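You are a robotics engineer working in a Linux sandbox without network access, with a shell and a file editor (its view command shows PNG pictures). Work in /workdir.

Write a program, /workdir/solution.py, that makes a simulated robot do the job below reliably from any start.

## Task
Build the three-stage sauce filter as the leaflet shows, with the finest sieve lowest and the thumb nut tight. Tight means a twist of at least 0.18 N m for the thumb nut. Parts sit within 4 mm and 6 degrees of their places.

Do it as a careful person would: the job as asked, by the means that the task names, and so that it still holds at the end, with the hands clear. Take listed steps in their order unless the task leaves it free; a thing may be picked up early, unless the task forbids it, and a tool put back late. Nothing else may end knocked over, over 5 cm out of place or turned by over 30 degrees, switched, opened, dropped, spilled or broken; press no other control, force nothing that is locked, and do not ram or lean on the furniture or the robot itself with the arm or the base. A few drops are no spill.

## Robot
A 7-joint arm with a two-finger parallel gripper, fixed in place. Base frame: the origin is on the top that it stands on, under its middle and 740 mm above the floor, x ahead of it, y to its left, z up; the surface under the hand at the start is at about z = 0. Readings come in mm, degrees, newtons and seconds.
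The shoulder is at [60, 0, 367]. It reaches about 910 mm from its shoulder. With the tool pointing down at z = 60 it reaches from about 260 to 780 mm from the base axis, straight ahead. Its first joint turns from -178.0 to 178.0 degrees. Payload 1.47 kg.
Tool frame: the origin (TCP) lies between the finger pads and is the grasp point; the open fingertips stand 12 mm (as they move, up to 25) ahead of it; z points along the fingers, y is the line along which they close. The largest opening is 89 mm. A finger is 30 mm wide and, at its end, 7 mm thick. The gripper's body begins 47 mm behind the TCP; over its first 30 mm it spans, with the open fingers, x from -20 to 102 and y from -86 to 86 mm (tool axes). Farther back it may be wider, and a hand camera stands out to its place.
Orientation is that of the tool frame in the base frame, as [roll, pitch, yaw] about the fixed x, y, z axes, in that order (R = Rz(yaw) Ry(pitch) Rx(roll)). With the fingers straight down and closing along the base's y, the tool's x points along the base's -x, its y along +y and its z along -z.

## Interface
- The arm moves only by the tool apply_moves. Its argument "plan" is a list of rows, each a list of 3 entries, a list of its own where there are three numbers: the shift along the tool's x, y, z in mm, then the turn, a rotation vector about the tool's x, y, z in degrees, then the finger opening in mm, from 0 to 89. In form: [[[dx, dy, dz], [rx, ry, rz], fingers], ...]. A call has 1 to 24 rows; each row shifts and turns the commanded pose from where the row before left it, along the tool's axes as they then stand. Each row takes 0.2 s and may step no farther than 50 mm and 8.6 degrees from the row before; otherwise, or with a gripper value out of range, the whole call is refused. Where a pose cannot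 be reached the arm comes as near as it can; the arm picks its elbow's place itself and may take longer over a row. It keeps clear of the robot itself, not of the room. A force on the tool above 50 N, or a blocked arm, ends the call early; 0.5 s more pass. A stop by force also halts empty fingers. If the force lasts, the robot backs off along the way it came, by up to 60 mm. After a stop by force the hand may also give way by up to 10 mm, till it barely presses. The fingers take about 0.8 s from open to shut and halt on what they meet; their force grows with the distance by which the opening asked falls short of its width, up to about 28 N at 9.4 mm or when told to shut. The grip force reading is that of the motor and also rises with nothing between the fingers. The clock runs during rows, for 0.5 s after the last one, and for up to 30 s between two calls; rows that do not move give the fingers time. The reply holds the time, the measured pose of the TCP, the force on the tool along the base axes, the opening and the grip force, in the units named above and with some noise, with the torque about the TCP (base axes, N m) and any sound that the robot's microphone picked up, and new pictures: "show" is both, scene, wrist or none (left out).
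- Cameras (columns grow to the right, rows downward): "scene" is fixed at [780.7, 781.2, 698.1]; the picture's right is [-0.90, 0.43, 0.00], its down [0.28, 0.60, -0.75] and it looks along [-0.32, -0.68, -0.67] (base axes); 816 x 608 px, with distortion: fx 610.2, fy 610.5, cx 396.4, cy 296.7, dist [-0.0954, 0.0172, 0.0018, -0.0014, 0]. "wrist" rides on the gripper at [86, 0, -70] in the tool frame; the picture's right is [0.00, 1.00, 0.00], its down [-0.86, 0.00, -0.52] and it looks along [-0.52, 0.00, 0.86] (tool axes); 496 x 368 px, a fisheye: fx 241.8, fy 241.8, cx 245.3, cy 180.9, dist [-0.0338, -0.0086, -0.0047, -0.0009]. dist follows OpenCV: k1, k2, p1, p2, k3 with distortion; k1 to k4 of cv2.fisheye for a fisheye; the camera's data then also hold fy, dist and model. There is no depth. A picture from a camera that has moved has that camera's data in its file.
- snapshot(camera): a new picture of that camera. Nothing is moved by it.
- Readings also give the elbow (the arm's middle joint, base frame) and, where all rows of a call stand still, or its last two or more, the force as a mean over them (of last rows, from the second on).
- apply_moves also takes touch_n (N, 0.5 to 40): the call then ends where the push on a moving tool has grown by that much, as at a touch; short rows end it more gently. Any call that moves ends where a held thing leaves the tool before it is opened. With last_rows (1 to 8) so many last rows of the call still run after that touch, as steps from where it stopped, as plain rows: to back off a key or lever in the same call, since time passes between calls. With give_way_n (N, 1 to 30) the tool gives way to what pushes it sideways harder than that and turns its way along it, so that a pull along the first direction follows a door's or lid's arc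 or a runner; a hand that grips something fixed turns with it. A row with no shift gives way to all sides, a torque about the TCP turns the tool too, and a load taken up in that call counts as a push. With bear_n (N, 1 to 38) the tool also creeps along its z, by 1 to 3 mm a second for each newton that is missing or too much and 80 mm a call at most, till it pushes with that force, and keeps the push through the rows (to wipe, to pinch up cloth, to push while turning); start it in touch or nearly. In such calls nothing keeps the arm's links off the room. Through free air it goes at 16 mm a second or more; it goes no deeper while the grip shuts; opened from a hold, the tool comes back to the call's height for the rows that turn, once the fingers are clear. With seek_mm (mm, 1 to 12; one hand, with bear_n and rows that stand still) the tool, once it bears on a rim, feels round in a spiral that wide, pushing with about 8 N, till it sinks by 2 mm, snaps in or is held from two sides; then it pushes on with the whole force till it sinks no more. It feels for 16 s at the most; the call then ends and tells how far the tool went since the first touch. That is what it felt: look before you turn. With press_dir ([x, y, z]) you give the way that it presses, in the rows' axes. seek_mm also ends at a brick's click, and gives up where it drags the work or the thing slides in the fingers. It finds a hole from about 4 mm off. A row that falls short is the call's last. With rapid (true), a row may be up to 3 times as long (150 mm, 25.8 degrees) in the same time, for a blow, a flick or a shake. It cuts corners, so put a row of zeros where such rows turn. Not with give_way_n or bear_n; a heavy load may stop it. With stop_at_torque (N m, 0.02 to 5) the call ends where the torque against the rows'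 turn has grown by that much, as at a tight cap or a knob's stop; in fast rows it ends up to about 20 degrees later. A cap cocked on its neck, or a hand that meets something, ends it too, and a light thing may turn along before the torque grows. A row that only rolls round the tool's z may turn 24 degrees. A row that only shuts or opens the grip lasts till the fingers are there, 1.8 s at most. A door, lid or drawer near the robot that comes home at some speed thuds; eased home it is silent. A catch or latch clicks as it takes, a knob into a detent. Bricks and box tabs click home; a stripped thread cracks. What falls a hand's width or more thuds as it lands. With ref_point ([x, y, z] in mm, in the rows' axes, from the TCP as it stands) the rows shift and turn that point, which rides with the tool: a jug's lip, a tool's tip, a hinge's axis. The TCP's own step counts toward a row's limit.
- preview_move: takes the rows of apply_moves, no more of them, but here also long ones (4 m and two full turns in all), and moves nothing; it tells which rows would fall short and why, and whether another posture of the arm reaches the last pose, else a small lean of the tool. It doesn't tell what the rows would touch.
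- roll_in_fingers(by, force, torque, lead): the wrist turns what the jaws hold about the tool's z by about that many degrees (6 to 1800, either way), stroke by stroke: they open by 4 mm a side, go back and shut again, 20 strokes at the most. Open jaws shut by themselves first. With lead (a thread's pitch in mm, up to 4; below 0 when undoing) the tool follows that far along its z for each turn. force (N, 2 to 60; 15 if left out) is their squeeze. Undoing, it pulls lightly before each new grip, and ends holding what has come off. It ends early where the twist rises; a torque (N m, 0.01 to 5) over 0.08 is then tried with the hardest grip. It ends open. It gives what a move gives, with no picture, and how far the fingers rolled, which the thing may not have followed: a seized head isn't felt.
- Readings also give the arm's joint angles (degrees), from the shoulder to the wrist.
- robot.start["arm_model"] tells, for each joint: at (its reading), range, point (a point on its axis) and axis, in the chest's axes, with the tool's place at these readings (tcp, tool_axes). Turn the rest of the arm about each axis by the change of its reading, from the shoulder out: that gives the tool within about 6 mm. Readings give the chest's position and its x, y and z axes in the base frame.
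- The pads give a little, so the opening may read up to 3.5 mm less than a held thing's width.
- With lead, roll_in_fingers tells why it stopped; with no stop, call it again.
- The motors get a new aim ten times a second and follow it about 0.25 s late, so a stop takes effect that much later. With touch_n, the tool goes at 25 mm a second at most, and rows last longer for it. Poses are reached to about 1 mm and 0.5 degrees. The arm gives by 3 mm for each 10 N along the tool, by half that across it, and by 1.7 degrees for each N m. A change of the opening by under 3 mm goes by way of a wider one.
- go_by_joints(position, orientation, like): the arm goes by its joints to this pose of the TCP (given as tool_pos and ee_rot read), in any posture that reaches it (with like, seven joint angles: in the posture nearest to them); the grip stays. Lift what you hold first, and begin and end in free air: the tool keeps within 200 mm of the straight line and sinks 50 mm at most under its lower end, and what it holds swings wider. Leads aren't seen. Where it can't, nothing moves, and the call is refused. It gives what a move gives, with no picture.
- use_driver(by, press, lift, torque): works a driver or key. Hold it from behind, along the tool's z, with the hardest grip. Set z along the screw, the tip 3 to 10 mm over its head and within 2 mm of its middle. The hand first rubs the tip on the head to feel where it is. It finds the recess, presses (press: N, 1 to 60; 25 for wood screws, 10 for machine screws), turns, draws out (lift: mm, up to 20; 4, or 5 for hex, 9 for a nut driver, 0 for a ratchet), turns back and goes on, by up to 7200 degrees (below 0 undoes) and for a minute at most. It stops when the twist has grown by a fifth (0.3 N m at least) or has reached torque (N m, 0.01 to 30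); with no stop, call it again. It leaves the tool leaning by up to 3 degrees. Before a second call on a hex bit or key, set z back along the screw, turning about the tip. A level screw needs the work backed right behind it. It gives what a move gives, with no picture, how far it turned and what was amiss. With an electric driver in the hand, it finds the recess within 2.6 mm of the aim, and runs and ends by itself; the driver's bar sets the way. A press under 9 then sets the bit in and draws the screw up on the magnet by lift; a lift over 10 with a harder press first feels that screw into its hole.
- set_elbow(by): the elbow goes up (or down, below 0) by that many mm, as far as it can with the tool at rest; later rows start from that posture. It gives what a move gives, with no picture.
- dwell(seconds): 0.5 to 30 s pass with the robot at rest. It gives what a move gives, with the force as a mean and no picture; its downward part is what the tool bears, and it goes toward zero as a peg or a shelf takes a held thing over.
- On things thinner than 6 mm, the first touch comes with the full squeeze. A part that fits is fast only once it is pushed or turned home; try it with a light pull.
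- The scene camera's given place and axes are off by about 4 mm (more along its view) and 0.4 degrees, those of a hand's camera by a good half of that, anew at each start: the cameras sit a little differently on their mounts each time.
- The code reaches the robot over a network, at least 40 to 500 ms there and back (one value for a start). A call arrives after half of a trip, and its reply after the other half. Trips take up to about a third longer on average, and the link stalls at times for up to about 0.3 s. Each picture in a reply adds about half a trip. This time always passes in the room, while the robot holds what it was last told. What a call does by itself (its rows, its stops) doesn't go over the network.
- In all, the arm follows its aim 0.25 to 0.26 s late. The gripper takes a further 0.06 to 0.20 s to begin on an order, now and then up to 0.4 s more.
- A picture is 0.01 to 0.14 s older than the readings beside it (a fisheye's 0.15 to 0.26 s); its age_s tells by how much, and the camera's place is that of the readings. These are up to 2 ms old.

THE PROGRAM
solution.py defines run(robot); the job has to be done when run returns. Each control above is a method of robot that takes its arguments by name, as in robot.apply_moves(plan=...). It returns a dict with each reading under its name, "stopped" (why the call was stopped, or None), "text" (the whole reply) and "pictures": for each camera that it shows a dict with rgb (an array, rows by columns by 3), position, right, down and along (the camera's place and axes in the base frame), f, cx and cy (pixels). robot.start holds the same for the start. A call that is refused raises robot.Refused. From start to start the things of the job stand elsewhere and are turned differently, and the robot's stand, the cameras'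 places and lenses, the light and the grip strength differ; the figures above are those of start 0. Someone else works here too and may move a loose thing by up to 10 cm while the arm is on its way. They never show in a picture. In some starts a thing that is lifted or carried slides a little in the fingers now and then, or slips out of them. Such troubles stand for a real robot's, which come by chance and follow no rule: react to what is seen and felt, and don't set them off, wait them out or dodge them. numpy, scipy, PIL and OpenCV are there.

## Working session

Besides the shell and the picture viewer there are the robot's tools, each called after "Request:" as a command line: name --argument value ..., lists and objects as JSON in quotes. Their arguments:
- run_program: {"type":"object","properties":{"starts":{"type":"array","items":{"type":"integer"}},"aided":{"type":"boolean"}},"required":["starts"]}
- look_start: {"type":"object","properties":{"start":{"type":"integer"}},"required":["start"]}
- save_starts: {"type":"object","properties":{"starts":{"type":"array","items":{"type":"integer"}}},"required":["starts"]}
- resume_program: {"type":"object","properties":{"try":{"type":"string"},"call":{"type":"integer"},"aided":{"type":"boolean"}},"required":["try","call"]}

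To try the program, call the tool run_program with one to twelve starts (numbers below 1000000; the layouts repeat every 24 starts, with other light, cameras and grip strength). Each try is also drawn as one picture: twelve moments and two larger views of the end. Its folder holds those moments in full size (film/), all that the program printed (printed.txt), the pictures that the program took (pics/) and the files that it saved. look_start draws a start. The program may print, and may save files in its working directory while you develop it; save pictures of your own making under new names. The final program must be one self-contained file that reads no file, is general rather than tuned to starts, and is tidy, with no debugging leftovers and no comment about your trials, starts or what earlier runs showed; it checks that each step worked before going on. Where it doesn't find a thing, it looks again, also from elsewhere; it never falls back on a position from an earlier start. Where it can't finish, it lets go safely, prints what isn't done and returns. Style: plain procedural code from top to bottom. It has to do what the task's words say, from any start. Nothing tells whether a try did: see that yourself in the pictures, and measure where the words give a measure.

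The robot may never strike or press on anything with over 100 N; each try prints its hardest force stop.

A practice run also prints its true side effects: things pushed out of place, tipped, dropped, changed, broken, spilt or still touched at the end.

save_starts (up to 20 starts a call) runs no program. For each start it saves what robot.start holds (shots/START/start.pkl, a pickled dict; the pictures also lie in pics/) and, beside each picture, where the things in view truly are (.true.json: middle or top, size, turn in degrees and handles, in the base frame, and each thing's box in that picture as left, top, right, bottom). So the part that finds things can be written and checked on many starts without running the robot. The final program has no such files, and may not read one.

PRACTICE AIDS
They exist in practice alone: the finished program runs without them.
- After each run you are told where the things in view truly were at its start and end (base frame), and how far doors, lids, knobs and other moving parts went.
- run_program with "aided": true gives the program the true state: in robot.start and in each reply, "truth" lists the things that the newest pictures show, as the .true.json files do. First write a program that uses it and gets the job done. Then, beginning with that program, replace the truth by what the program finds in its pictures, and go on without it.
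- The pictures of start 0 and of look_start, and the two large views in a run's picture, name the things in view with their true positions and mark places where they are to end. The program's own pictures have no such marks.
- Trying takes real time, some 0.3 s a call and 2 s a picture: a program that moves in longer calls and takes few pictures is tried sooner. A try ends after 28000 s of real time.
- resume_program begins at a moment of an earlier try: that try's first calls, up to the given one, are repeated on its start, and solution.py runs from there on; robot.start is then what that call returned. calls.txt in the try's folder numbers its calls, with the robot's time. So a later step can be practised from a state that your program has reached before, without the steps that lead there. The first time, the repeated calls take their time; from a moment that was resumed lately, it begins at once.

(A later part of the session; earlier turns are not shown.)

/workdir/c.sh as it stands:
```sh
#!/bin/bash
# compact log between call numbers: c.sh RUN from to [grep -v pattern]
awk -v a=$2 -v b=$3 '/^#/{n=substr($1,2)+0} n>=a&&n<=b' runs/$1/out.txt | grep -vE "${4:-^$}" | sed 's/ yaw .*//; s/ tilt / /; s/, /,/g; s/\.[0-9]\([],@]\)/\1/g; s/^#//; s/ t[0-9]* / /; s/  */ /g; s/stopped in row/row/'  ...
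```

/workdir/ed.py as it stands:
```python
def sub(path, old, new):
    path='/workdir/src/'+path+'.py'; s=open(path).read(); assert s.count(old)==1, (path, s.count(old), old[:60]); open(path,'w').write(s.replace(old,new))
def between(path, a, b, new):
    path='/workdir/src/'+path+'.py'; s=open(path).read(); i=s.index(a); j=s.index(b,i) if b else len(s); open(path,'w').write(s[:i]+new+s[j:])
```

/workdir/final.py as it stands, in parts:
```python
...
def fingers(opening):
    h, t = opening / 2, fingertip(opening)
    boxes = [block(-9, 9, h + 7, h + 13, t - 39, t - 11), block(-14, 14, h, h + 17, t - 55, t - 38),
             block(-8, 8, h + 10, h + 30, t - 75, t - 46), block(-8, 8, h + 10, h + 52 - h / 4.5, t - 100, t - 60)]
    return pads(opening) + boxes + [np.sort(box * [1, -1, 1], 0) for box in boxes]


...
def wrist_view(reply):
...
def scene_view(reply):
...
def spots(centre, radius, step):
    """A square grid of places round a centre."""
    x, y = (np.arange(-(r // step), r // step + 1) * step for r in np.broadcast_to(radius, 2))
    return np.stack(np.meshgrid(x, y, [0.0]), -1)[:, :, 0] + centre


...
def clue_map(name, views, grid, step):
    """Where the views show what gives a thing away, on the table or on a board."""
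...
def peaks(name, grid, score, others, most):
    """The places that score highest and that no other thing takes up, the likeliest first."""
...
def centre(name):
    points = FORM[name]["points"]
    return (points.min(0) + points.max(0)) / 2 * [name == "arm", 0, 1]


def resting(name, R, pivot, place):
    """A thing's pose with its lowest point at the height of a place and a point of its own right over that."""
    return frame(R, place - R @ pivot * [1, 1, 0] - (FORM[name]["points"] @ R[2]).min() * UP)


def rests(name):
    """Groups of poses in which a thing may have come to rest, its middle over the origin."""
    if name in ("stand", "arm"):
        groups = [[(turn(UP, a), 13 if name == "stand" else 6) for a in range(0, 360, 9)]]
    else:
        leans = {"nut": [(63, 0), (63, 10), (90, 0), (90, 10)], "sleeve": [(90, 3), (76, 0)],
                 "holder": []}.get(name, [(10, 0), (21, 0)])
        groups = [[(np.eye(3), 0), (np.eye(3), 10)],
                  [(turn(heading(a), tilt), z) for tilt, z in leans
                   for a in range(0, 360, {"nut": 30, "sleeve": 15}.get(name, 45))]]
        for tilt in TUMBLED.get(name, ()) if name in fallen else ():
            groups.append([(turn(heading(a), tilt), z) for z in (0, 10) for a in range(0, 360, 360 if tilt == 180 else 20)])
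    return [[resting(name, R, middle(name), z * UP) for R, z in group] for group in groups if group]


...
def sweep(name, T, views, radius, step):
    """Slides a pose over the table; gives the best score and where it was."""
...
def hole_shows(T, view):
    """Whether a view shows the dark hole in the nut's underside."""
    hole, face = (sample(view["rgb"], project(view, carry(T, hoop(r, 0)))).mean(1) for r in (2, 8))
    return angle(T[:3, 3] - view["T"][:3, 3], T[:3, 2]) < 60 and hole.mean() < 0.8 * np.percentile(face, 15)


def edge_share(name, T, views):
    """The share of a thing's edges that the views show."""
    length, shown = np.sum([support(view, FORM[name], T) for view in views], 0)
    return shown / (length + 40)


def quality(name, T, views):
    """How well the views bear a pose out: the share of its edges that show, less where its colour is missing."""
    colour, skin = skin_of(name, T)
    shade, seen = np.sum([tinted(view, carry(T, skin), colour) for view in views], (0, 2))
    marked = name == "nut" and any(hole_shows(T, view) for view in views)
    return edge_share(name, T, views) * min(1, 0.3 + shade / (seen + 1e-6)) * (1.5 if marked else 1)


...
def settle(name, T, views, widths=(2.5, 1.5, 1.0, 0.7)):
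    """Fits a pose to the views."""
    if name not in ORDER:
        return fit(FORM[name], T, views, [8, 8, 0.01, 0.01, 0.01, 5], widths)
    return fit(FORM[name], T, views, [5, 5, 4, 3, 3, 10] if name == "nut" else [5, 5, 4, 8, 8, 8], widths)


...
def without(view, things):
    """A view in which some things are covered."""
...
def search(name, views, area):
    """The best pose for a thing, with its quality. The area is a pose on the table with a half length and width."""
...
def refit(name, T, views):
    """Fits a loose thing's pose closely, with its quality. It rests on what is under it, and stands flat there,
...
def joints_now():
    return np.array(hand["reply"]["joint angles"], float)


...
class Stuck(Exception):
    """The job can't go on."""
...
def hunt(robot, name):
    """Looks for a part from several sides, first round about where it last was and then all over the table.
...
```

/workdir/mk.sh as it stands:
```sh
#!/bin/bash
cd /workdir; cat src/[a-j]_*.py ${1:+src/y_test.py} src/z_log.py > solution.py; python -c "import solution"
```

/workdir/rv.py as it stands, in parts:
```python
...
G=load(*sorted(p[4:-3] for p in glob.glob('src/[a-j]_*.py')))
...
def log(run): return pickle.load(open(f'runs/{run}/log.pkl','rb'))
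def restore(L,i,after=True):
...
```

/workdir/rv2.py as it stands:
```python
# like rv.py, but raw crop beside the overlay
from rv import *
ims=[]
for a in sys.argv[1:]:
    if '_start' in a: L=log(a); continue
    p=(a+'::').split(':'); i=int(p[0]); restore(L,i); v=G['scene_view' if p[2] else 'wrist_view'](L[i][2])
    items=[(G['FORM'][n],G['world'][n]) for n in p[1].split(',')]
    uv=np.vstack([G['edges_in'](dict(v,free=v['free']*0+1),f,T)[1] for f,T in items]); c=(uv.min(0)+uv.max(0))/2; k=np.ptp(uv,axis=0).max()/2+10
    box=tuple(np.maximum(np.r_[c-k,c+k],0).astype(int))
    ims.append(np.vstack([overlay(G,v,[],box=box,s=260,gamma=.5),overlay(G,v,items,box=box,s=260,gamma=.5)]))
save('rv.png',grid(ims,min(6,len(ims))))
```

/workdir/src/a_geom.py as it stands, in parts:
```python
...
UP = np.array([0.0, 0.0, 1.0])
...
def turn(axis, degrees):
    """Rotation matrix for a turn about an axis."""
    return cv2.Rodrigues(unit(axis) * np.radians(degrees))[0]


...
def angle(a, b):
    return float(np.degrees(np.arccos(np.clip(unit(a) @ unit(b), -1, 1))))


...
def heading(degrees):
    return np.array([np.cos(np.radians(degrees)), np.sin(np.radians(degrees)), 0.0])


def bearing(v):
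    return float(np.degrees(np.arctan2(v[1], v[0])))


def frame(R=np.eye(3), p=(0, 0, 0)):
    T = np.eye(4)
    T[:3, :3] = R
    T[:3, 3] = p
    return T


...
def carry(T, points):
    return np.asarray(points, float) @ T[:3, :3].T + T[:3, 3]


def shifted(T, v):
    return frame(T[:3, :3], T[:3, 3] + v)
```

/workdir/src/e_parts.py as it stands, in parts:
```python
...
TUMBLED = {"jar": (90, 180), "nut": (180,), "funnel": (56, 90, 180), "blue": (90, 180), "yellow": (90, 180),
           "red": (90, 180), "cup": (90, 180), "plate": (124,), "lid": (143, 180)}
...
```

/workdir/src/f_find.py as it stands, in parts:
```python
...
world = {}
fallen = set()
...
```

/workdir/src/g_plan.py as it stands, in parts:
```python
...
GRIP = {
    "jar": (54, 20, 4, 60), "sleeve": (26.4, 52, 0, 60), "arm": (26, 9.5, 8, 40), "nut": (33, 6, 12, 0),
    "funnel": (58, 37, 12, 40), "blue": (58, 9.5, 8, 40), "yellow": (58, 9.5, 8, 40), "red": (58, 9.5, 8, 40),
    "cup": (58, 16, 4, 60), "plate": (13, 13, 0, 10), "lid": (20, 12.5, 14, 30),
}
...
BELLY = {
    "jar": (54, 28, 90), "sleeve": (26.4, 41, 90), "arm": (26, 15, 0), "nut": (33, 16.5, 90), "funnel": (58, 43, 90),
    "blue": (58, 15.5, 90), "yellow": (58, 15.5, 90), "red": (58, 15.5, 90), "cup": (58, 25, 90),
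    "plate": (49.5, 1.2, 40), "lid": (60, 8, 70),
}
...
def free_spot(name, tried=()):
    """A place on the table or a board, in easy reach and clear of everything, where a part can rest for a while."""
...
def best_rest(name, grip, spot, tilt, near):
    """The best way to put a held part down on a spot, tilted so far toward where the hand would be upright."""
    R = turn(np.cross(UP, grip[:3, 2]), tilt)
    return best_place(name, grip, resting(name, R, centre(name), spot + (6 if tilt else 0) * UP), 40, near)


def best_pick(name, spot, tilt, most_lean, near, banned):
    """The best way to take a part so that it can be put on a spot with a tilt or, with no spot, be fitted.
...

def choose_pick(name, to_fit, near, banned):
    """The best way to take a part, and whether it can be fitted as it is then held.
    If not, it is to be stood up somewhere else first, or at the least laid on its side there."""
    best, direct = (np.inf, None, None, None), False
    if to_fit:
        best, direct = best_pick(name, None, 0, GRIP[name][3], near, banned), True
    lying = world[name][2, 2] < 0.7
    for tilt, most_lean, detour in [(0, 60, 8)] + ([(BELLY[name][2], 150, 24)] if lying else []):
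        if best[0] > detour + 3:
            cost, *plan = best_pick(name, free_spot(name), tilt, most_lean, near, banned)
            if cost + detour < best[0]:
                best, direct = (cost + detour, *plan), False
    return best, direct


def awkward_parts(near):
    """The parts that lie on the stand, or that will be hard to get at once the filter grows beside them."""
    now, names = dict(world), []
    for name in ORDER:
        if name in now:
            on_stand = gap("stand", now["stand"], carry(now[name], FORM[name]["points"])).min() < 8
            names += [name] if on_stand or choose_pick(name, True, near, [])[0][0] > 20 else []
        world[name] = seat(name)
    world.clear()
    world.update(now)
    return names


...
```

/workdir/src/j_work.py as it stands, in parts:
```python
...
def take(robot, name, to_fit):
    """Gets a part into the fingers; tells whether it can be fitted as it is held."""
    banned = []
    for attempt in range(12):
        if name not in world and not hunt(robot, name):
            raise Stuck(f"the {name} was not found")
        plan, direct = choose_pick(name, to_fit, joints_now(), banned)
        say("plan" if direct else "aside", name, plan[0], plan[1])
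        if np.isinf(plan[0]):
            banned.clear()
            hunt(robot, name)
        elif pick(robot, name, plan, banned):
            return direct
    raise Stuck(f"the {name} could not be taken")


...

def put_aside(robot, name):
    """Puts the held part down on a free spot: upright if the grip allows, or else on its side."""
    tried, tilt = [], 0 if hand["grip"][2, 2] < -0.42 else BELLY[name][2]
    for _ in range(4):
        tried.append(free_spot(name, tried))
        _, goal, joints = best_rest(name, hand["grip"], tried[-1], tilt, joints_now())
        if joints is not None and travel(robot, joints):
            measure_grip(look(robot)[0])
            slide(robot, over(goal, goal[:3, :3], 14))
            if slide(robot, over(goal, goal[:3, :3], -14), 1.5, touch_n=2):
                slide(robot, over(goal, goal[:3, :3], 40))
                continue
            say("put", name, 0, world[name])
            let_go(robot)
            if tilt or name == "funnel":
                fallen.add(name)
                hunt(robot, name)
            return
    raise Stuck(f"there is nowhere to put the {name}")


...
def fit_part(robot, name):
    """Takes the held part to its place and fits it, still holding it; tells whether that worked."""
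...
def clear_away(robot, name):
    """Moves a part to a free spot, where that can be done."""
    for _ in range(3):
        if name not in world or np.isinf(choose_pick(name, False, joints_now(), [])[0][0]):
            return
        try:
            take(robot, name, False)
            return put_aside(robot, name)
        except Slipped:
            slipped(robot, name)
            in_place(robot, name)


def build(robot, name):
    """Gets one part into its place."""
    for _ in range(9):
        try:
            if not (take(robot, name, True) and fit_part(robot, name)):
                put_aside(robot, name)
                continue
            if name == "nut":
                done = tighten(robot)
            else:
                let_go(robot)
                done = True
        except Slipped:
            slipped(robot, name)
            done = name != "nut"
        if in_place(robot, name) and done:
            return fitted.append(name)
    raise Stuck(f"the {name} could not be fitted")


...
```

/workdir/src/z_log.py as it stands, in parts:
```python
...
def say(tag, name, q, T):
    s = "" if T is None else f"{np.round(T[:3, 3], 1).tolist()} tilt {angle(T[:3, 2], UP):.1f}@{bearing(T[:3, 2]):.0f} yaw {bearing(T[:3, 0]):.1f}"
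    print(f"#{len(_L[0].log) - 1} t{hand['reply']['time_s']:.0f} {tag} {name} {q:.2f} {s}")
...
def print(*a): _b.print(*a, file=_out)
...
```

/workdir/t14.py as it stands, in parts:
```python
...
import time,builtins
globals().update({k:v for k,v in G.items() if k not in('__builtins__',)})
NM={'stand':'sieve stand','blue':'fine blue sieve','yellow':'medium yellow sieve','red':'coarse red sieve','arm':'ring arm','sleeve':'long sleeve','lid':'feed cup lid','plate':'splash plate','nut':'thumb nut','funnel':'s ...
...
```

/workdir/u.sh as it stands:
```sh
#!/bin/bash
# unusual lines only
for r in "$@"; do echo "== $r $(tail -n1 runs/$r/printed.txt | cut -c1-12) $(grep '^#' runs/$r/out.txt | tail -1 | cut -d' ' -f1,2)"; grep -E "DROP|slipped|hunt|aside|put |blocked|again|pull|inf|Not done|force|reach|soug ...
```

View /workdir/my/rv.png

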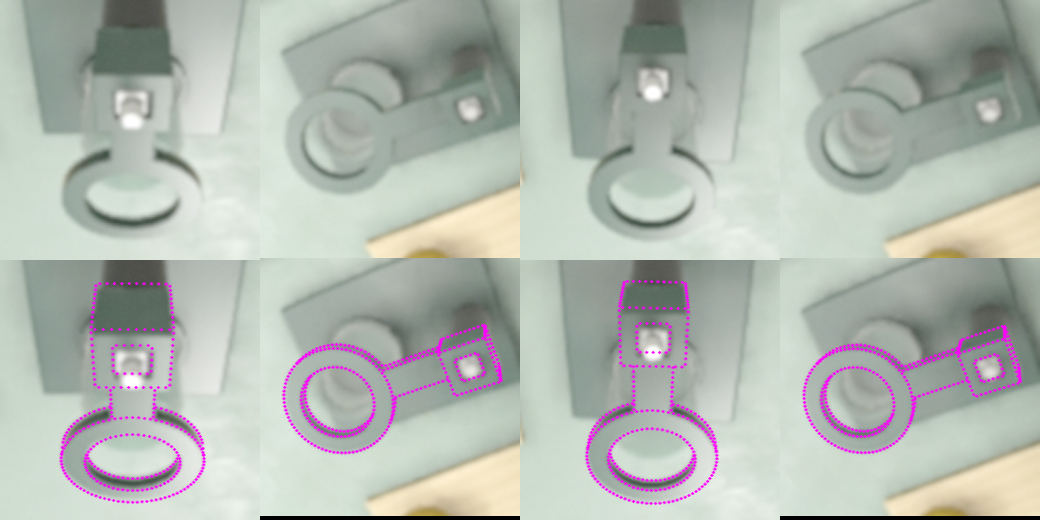

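```bash
cd /workdir && python rv2.py 019_start139 14:nut 19:nut 80:nut 82:nut 83:nut 89:nut
```

```text
(no output)
```

View /workdir/my/rv.png

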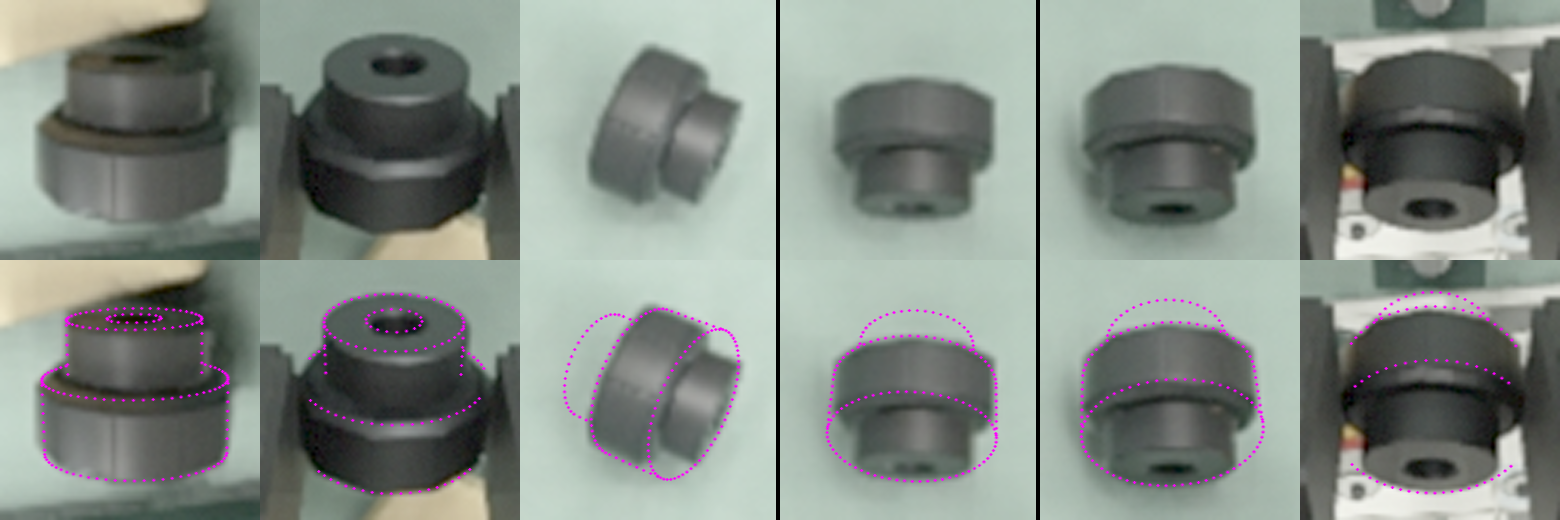

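```bash
cd /workdir && cat > t55.py <<'E'
from rv import *
globals().update({k:v for k,v in G.items() if k not in('__builtins__',)})
L=log('019_start139')
def d(T): return f"{carry(T,centre('nut')).round(0)} {angle(T[:3,2],UP):.0f}@{bearing(T[:3,2]):.0f}"
put=L[22][3]['world']['nut']
for i in (80,82,83):
    restore(L,i,False); v=wrist_view(L[i][2]); views=[v]
    q,T=refit('nut',put,views); print(i,'from put',round(q,2),d(T), round(edge_share('nut',T,views),2),hole_shows(T,v))
    others={o:P for o,P in world.items() if o!='nut'}
    vs=[without(v,others)]
    grid=carry(frame(p=[398,268,0]),spots(np.zeros(3),75,2.5))
    pl=peaks('nut',grid,clue_map('nut',vs,grid,2.5),others,4); print(' peaks',pl)
    for group in rests('nut')[1:2]:
        tries=sorted([sweep('nut',shifted(T,pl[0]),vs,12,3) for T in group],key=lambda o:-o[0])
        for s,T in tries[:7]:
            S=settle('nut',T,vs,(3.5,2.5,1.5,1,.7)); print('  ',round(s,3),d(T),'->',d(S),round(quality('nut',S,vs),2))
E
python t55.py
```

```text
80 from put 0.49 [396. 273.  22.] 90@-15 0.49 False
 peaks [array([398., 268.,   0.]), array([380.5, 288. ,   0. ])]
   0.328 [398. 270.  15.] 63@90 -> [396. 269.  13.] 63@94 0.19
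   0.313 [398. 270.  25.] 63@90 -> [396. 272.  20.] 62@95 0.18
   0.3 [400. 270.  25.] 63@120 -> [402. 268.  21.] 61@124 0.19
   0.292 [403. 267.  15.] 63@120 -> [402. 267.  14.] 59@122 0.22
   0.271 [396. 270.  25.] 63@60 -> [398. 270.  28.] 61@62 0.16
   0.269 [396. 267.  15.] 63@60 -> [398. 270.  13.] 63@62 0.13
   0.256 [397. 276.  26.] 90@-30 -> [396. 273.  25.] 90@-15 0.49
82 from put 0.44 [396. 271.  16.] 93@-15 0.44 False
 peaks [array([398., 268.,   0.]), array([380.5, 288. ,   0. ])]
   0.356 [398. 267.  15.] 63@90 -> [399. 267.   8.] 66@97 0.28
   0.344 [400. 267.  15.] 63@120 -> [399. 267.  12.] 61@104 0.24
   0.34 [395. 270.  25.] 63@90 -> [397. 269.  20.] 63@99 0.22
   0.316 [399. 272.  25.] 63@150 -> [399. 273.  24.] 68@157 0.33
   0.311 [399. 269.  15.] 63@150 -> [400. 271.  20.] 67@155 0.32
   0.307 [397. 270.  25.] 63@120 -> [396. 269.  21.] 63@101 0.22
   0.272 [399. 271.  15.] 63@180 -> [400. 271.  18.] 65@171 0.24
83 from put 0.41 [396. 271.  16.] 92@-15 0.41 False
 peaks [array([400.5, 268. ,   0. ]), array([380.5, 285.5,   0. ])]
   0.295 [400. 267.  15.] 63@120 -> [400. 267.  13.] 60@110 0.28
   0.292 [397. 270.  25.] 63@120 -> [398. 269.  18.] 59@113 0.24
   0.284 [401. 269.  15.] 63@150 -> [399. 272.  23.] 67@161 0.35
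   0.276 [398. 272.  25.] 63@150 -> [398. 273.  25.] 69@162 0.36
   0.271 [398. 267.  15.] 63@90 -> [399. 267.  13.] 60@105 0.26
   0.25 [394. 276.  26.] 90@-30 -> [394. 273.  21.] 89@-14 0.42
   0.245 [399. 277.  25.] 63@180 -> [398. 273.  25.] 69@164 0.36
```

```bash
cd /workdir && python - <<'E'
from ed import *
between('f_find','''        leans = {"nut"''','''        for tilt in TUMBLED''','''        leans = {"nut": [[(63, 0), (63, 10)], [(90, 0), (90, 10)]], "sleeve": [[(90, 3), (76, 0)]],
                 "holder": []}.get(name, [[(10, 0), (21, 0)]])
        ways = range(0, 360, {"nut": 15, "sleeve": 15}.get(name, 45))
        groups = [[(np.eye(3), 0), (np.eye(3), 10)]]
        groups += [[(turn(heading(a), tilt), z) for tilt, z in lean for a in ways] for lean in leans]
''')
sub('f_find',' for group in groups if group]',' for group in groups]')
E
cat > t55.py <<'E'
from rv import *
import time
globals().update({k:v for k,v in G.items() if k not in('__builtins__',)})
L=log('019_start139')
def d(T): return f"{carry(T,centre('nut')).round(0)} {angle(T[:3,2],UP):.0f}@{bearing(T[:3,2]):.0f}"
put=L[22][3]['world']['nut']
P=[i for i in range(22,35) if 'wrist' in L[i][2].get('pictures',{})]; print(P)
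for ii in ([80],[82],[83],P[:2],P[2:]):
    restore(L,ii[-1],False); views=[wrist_view(L[i][2]) for i in ii]
    if len(ii)>1: views.append(scene_view(L[ii[-1]][2]))
    t=time.time(); q,T=search('nut',views,(frame(p=[398,268,0]),(35,35))); q2,T2=refit('nut',put,views)
    print(ii,round(q,2),d(T),f'{time.time()-t:.1f}s  put',round(q2,2),d(T2))
E
python t55.py
```

```text
[26, 28, 30, 32, 34]
[80] 0.49 [396. 273.  25.] 90@-14 5.5s  put 0.49 [396. 273.  22.] 90@-15
[82] 0.45 [396. 271.  17.] 93@-15 5.7s  put 0.44 [396. 271.  16.] 93@-15
[83] 0.42 [395. 272.  20.] 90@-14 5.9s  put 0.41 [396. 271.  16.] 92@-15
[26, 28] 0.46 [396. 271.  16.] 92@-15 13.5s  put 0.45 [396. 271.  16.] 92@-15
[30, 32, 34] 0.43 [396. 271.  16.] 93@-13 19.5s  put 0.43 [396. 271.  16.] 94@-13
```

```bash
cd /workdir && python - <<'E'
from ed import *
sub('f_find','{"nut": 15, "sleeve": 15}','{"nut": 20, "sleeve": 15}')
between('g_plan','def choose_pick','def awkward_parts','''def choose_pick(name, to_fit, near, banned):
    """The best way to take a part, and a tilt if it can't be fitted as it is then held. It is then to be put down
    somewhere else with that tilt: upright if it can be, or else on its side, or at the least as it lies."""
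    best, rest = (np.inf, None, None, None), None
    if to_fit:
        best = best_pick(name, None, 0, GRIP[name][3], near, banned)
    lying, ways = angle(world[name][:3, 2], UP), [(0, 60, 8)]
    if lying > 45:
        ways.append((BELLY[name][2], 150, 24))
        ways += [(tilt, 170, 15 + tilt / 6) for tilt in TUMBLED.get(name, ()) if 100 < tilt < lying + 20]
    for tilt, most_lean, detour in ways:
        if best[0] > detour + 3:
            cost, *plan = best_pick(name, free_spot(name), tilt, most_lean, near, banned)
            if cost + detour < best[0]:
                best, rest = (cost + detour, *plan), tilt
    return best, rest


''')
sub('j_work','''    """Gets a part into the fingers; tells whether it can be fitted as it is held."""''','''    """Gets a part into the fingers. If it can't be fitted as it is held, gives the tilt to put it down with."""''')
sub('j_work','''        plan, direct = choose_pick(name, to_fit, joints_now(), banned)
        say("plan" if direct else "aside", name, plan[0], plan[1])''','''        plan, tilt = choose_pick(name, to_fit, joints_now(), banned)
        say("plan" if tilt is None else f"aside{tilt}", name, plan[0], plan[1])''')
sub('j_work','            return direct\n','            return tilt\n')
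sub('j_work','for attempt in range(12):','for _ in range(12):')
between('j_work','def put_aside','''    for _ in range(4):''','''def put_aside(robot, name, tilt):
    """Puts the held part down on a free spot, with a tilt."""
    tried = []
''')
sub('j_work','''                fallen.add(name)
                hunt(robot, name)
            return
    raise Stuck(f"there is''','''                fallen.add(name)
                hunt(robot, name)
            return
    raise Stuck(f"there is''')
sub('j_work','''            take(robot, name, False)
            return put_aside(robot, name)''','''            return put_aside(robot, name, take(robot, name, False))''')
sub('j_work','''            if not (take(robot, name, True) and fit_part(robot, name)):
                put_aside(robot, name)
''','''            tilt = take(robot, name, True)
            if tilt is not None or not fit_part(robot, name):
                put_aside(robot, name, tilt or 0)
''')
E
cat > t56.py <<'E'
from rv import *
import time
globals().update({k:v for k,v in G.items() if k not in('__builtins__',)})
def d(n,T): return f"{carry(T,centre(n)).round(0)} {angle(T[:3,2],UP):.0f}@{bearing(T[:3,2]):.0f}"
for run,i,n in (('019_start139',170,'nut'),('019_start149',173,'plate')):
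    L=log(run); restore(L,i)
    for k in range(4):
        t=time.time(); p,tilt=choose_pick(n,True,joints_now(),[]); print(n,d(n,world[n]),'->',round(p[0],1),tilt,f'{time.time()-t:.0f}s',end=' ')
        if np.isinf(p[0]) or tilt is None: print(); break
        T=p[1]@p[2]; c,goal,j=best_rest(n,p[2],free_spot(n),tilt,joints_now()); print('hand',round(angle(T[:3,2],-UP)),'then',round(angle((goal@p[2])[:3,2],-UP)))
        if tilt and tilt<80: goal=frame(p=goal[:3,3]*[1,1,0])
        world[n]=resting(n,goal[:3,:3],centre(n),carry(goal,centre(n))*[1,1,0])
E
python t56.py
```

```text
Traceback (most recent call last):
  File "/workdir/t56.py", line 8, in <module>
    t=time.time(); p,tilt=choose_pick(n,True,joints_now(),[]); print(n,d(n,world[n]),'->',round(p[0],1),tilt,f'{time.time()-t:.0f}s',end=' ')
                          ~~~~~~~~~~~^^^^^^^^^^^^^^^^^^^^^^^^
  File "<string>", line 1215, in choose_pick
  File "<string>", line 1181, in best_pick
KeyError: 'nut'
```

```bash
cd /workdir && python - <<'E'
s=open('t56.py').read()
s=s.replace("for run,i,n in (('019_start139',170,'nut'),('019_start149',173,'plate')):","for run,i,n,p,t,a in (('019_start139',170,'nut',[474,194,22.9],179,-33),('019_start149',173,'plate',[685,-299,31],127,-94)):")
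s=s.replace("restore(L,i)\n","restore(L,i); world[n]=frame(turn(heading(a+90),t),p)\n")
open('t56.py','w').write(s)
E
python t56.py
```

```text
nut [474. 194.  11.] 179@-33 -> 50.8 180 46s hand 10 then 10
nut [394. 273.  11.] 180@75 -> 35.8 90 36s hand 60 then 30
nut [394. 273.  16.] 90@75 -> 14.2 0 2s hand 60 then 30
nut [394. 273.  11.] 0@0 -> 1.4 None 1s 
plate [ 684. -311.   22.] 127@-94 -> 36.8 124 3s hand 3 then 6
plate [ 404. -283.   14.] 124@-90 -> 30.2 40 4s hand 54 then 30
plate [ 414. -285.   15.] 0@0 -> 0.6 None 1s 
```

```bash
cd /workdir && cat src/y_test.py; ./u.sh 019_start1{45,52,37} | cut -c1-700; grep -h -B3 -A3 "slipped out" runs/01[4-9]_start*/out.txt | grep -c "slipped out"; for r in runs/01[45789]_start*; do grep -h "slipped out" $r/out.txt | awk -v r=${r#runs/} '{print $2}'; done | sort | uniq -c | paste -sd' '
```

```text
_survey=survey
def _drop(robot,name,tilt):
    take(robot,name,False)
    tried=[]
    for _ in range(4):
        tried.append(free_spot(name,tried))
        for h in (60,110,160,200,240):
            R=turn([0,1,0],0); best=(np.inf,None)
            for a in range(0,360,20):
                T=frame(turn(UP,a)@np.diag([1.,-1,-1])@turn([0,1,0],tilt),tried[-1]+h*UP)
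                q,c=posture(T,joints_now())
                if q is not None and c<best[0] and posture_room(q)>20: best=(c,q)
            if best[0]<14 and travel(robot,best[1]):
                world[name]=tool()@inverse(hand['grip']); hand['part']=None; set_fingers(robot,89); robot.dwell(seconds=1.5); say('DROP',name,tilt,world[name])
                q,_=posture(frame(swing(tool()[:3,2],-UP)@tool()[:3,:3],tool()[:3,3]*[1,1,0]+260*UP),joints_now())
                if q is not None: travel(robot,q)
                raise Slipped
    put_aside(robot,name)
def survey(robot):
    _survey(robot)
    rng=np.random.default_rng(int(robot.start['pictures']['scene']['f']*1000))
    names=rng.choice(['jar','jar','sleeve','nut','funnel','funnel','blue','yellow','red','cup','cup','plate','plate','lid','lid','arm'],5,replace=False)
    for name in list(dict.fromkeys(map(str,names)))[:4]:
        try: _drop(robot,name,int(rng.choice([20,40] if name=='arm' else [30,60,90,105,115])))
        except Slipped:
            slipped(robot,name); in_place(robot,name)
== 019_start145 cpu 253.0 fi #222 t818
15 t62 hunt sleeve 0.60 [651,411,9] 0.4@-120|56  ! stopped in row 2: it sank and bears again,or is held from two sides [] [-0,-0,1]|70 t262 hunt nut 0.64 [725,332,8] 0.8@160|70 t262 aside nut 10.29 [725,331,10] 0.0@-143|81 t302 put nut 0.00 [391,311,-0] 0.2@118|96 t342 pull nut 5.04 [0,0,6] 0.2@140|SLIP cup|176 t682 hunt cup 0.49 [296,-75,11] 1.1@151
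== 019_start152 cpu 306.0 fi #248 t822
9 t19 aside nut 26.25 [639,230,16] 91.3@-38|20 t79 put nut 0.00 [331,347,16] 89.8@-0|27 t93 hunt nut 0.28 [327,337,9] 64.6@-3|33 t111 hunt nut 0.43 [330,336,18] 94.1@2|84  ! stopped in row 2: it sank and bears again,or is held from two sides [] [0,0,-0]|87 t279 aside nut 19.24 [330,336,17] 95.7@2|91 t296 aside nut 25.82 [331,335,18] 96.8@3|101 t329 put nut 0.00 [331,349,16] 89.9@-0|108 t343 hunt nut 0.46 [330,348,18] 94.2@-1|108 t343 aside nut 18.25 [330,348,17] 95.5@-1|110 t360 aside nut 11.59 [334,348,14] 62.6@-3|121 t397 put nut 0.00 [343,349,-5] 0.2@48|136 t434 pull nut 6.54 [0,0,6] 0.6@179
== 019_start137 cpu 223.2 fi #194 t649
66 t213 hunt nut 0.65 [367,8,9] 2.5@-99|79 t252 pull nut 3.84 [-1,-0,7] 0.3@44|156 t566 again stand 0.33 [509,-88,-0] 0.0@28
70
      1 blue       2 cup       3 funnel       2 jar       1 lid       4 nut       2 plate       3 sleeve
```

```bash
cd /workdir && sed -i 's/    put_aside(robot,name)/    put_aside(robot,name,0)/' src/y_test.py && ./mk.sh test
```

```text
(no output)
```

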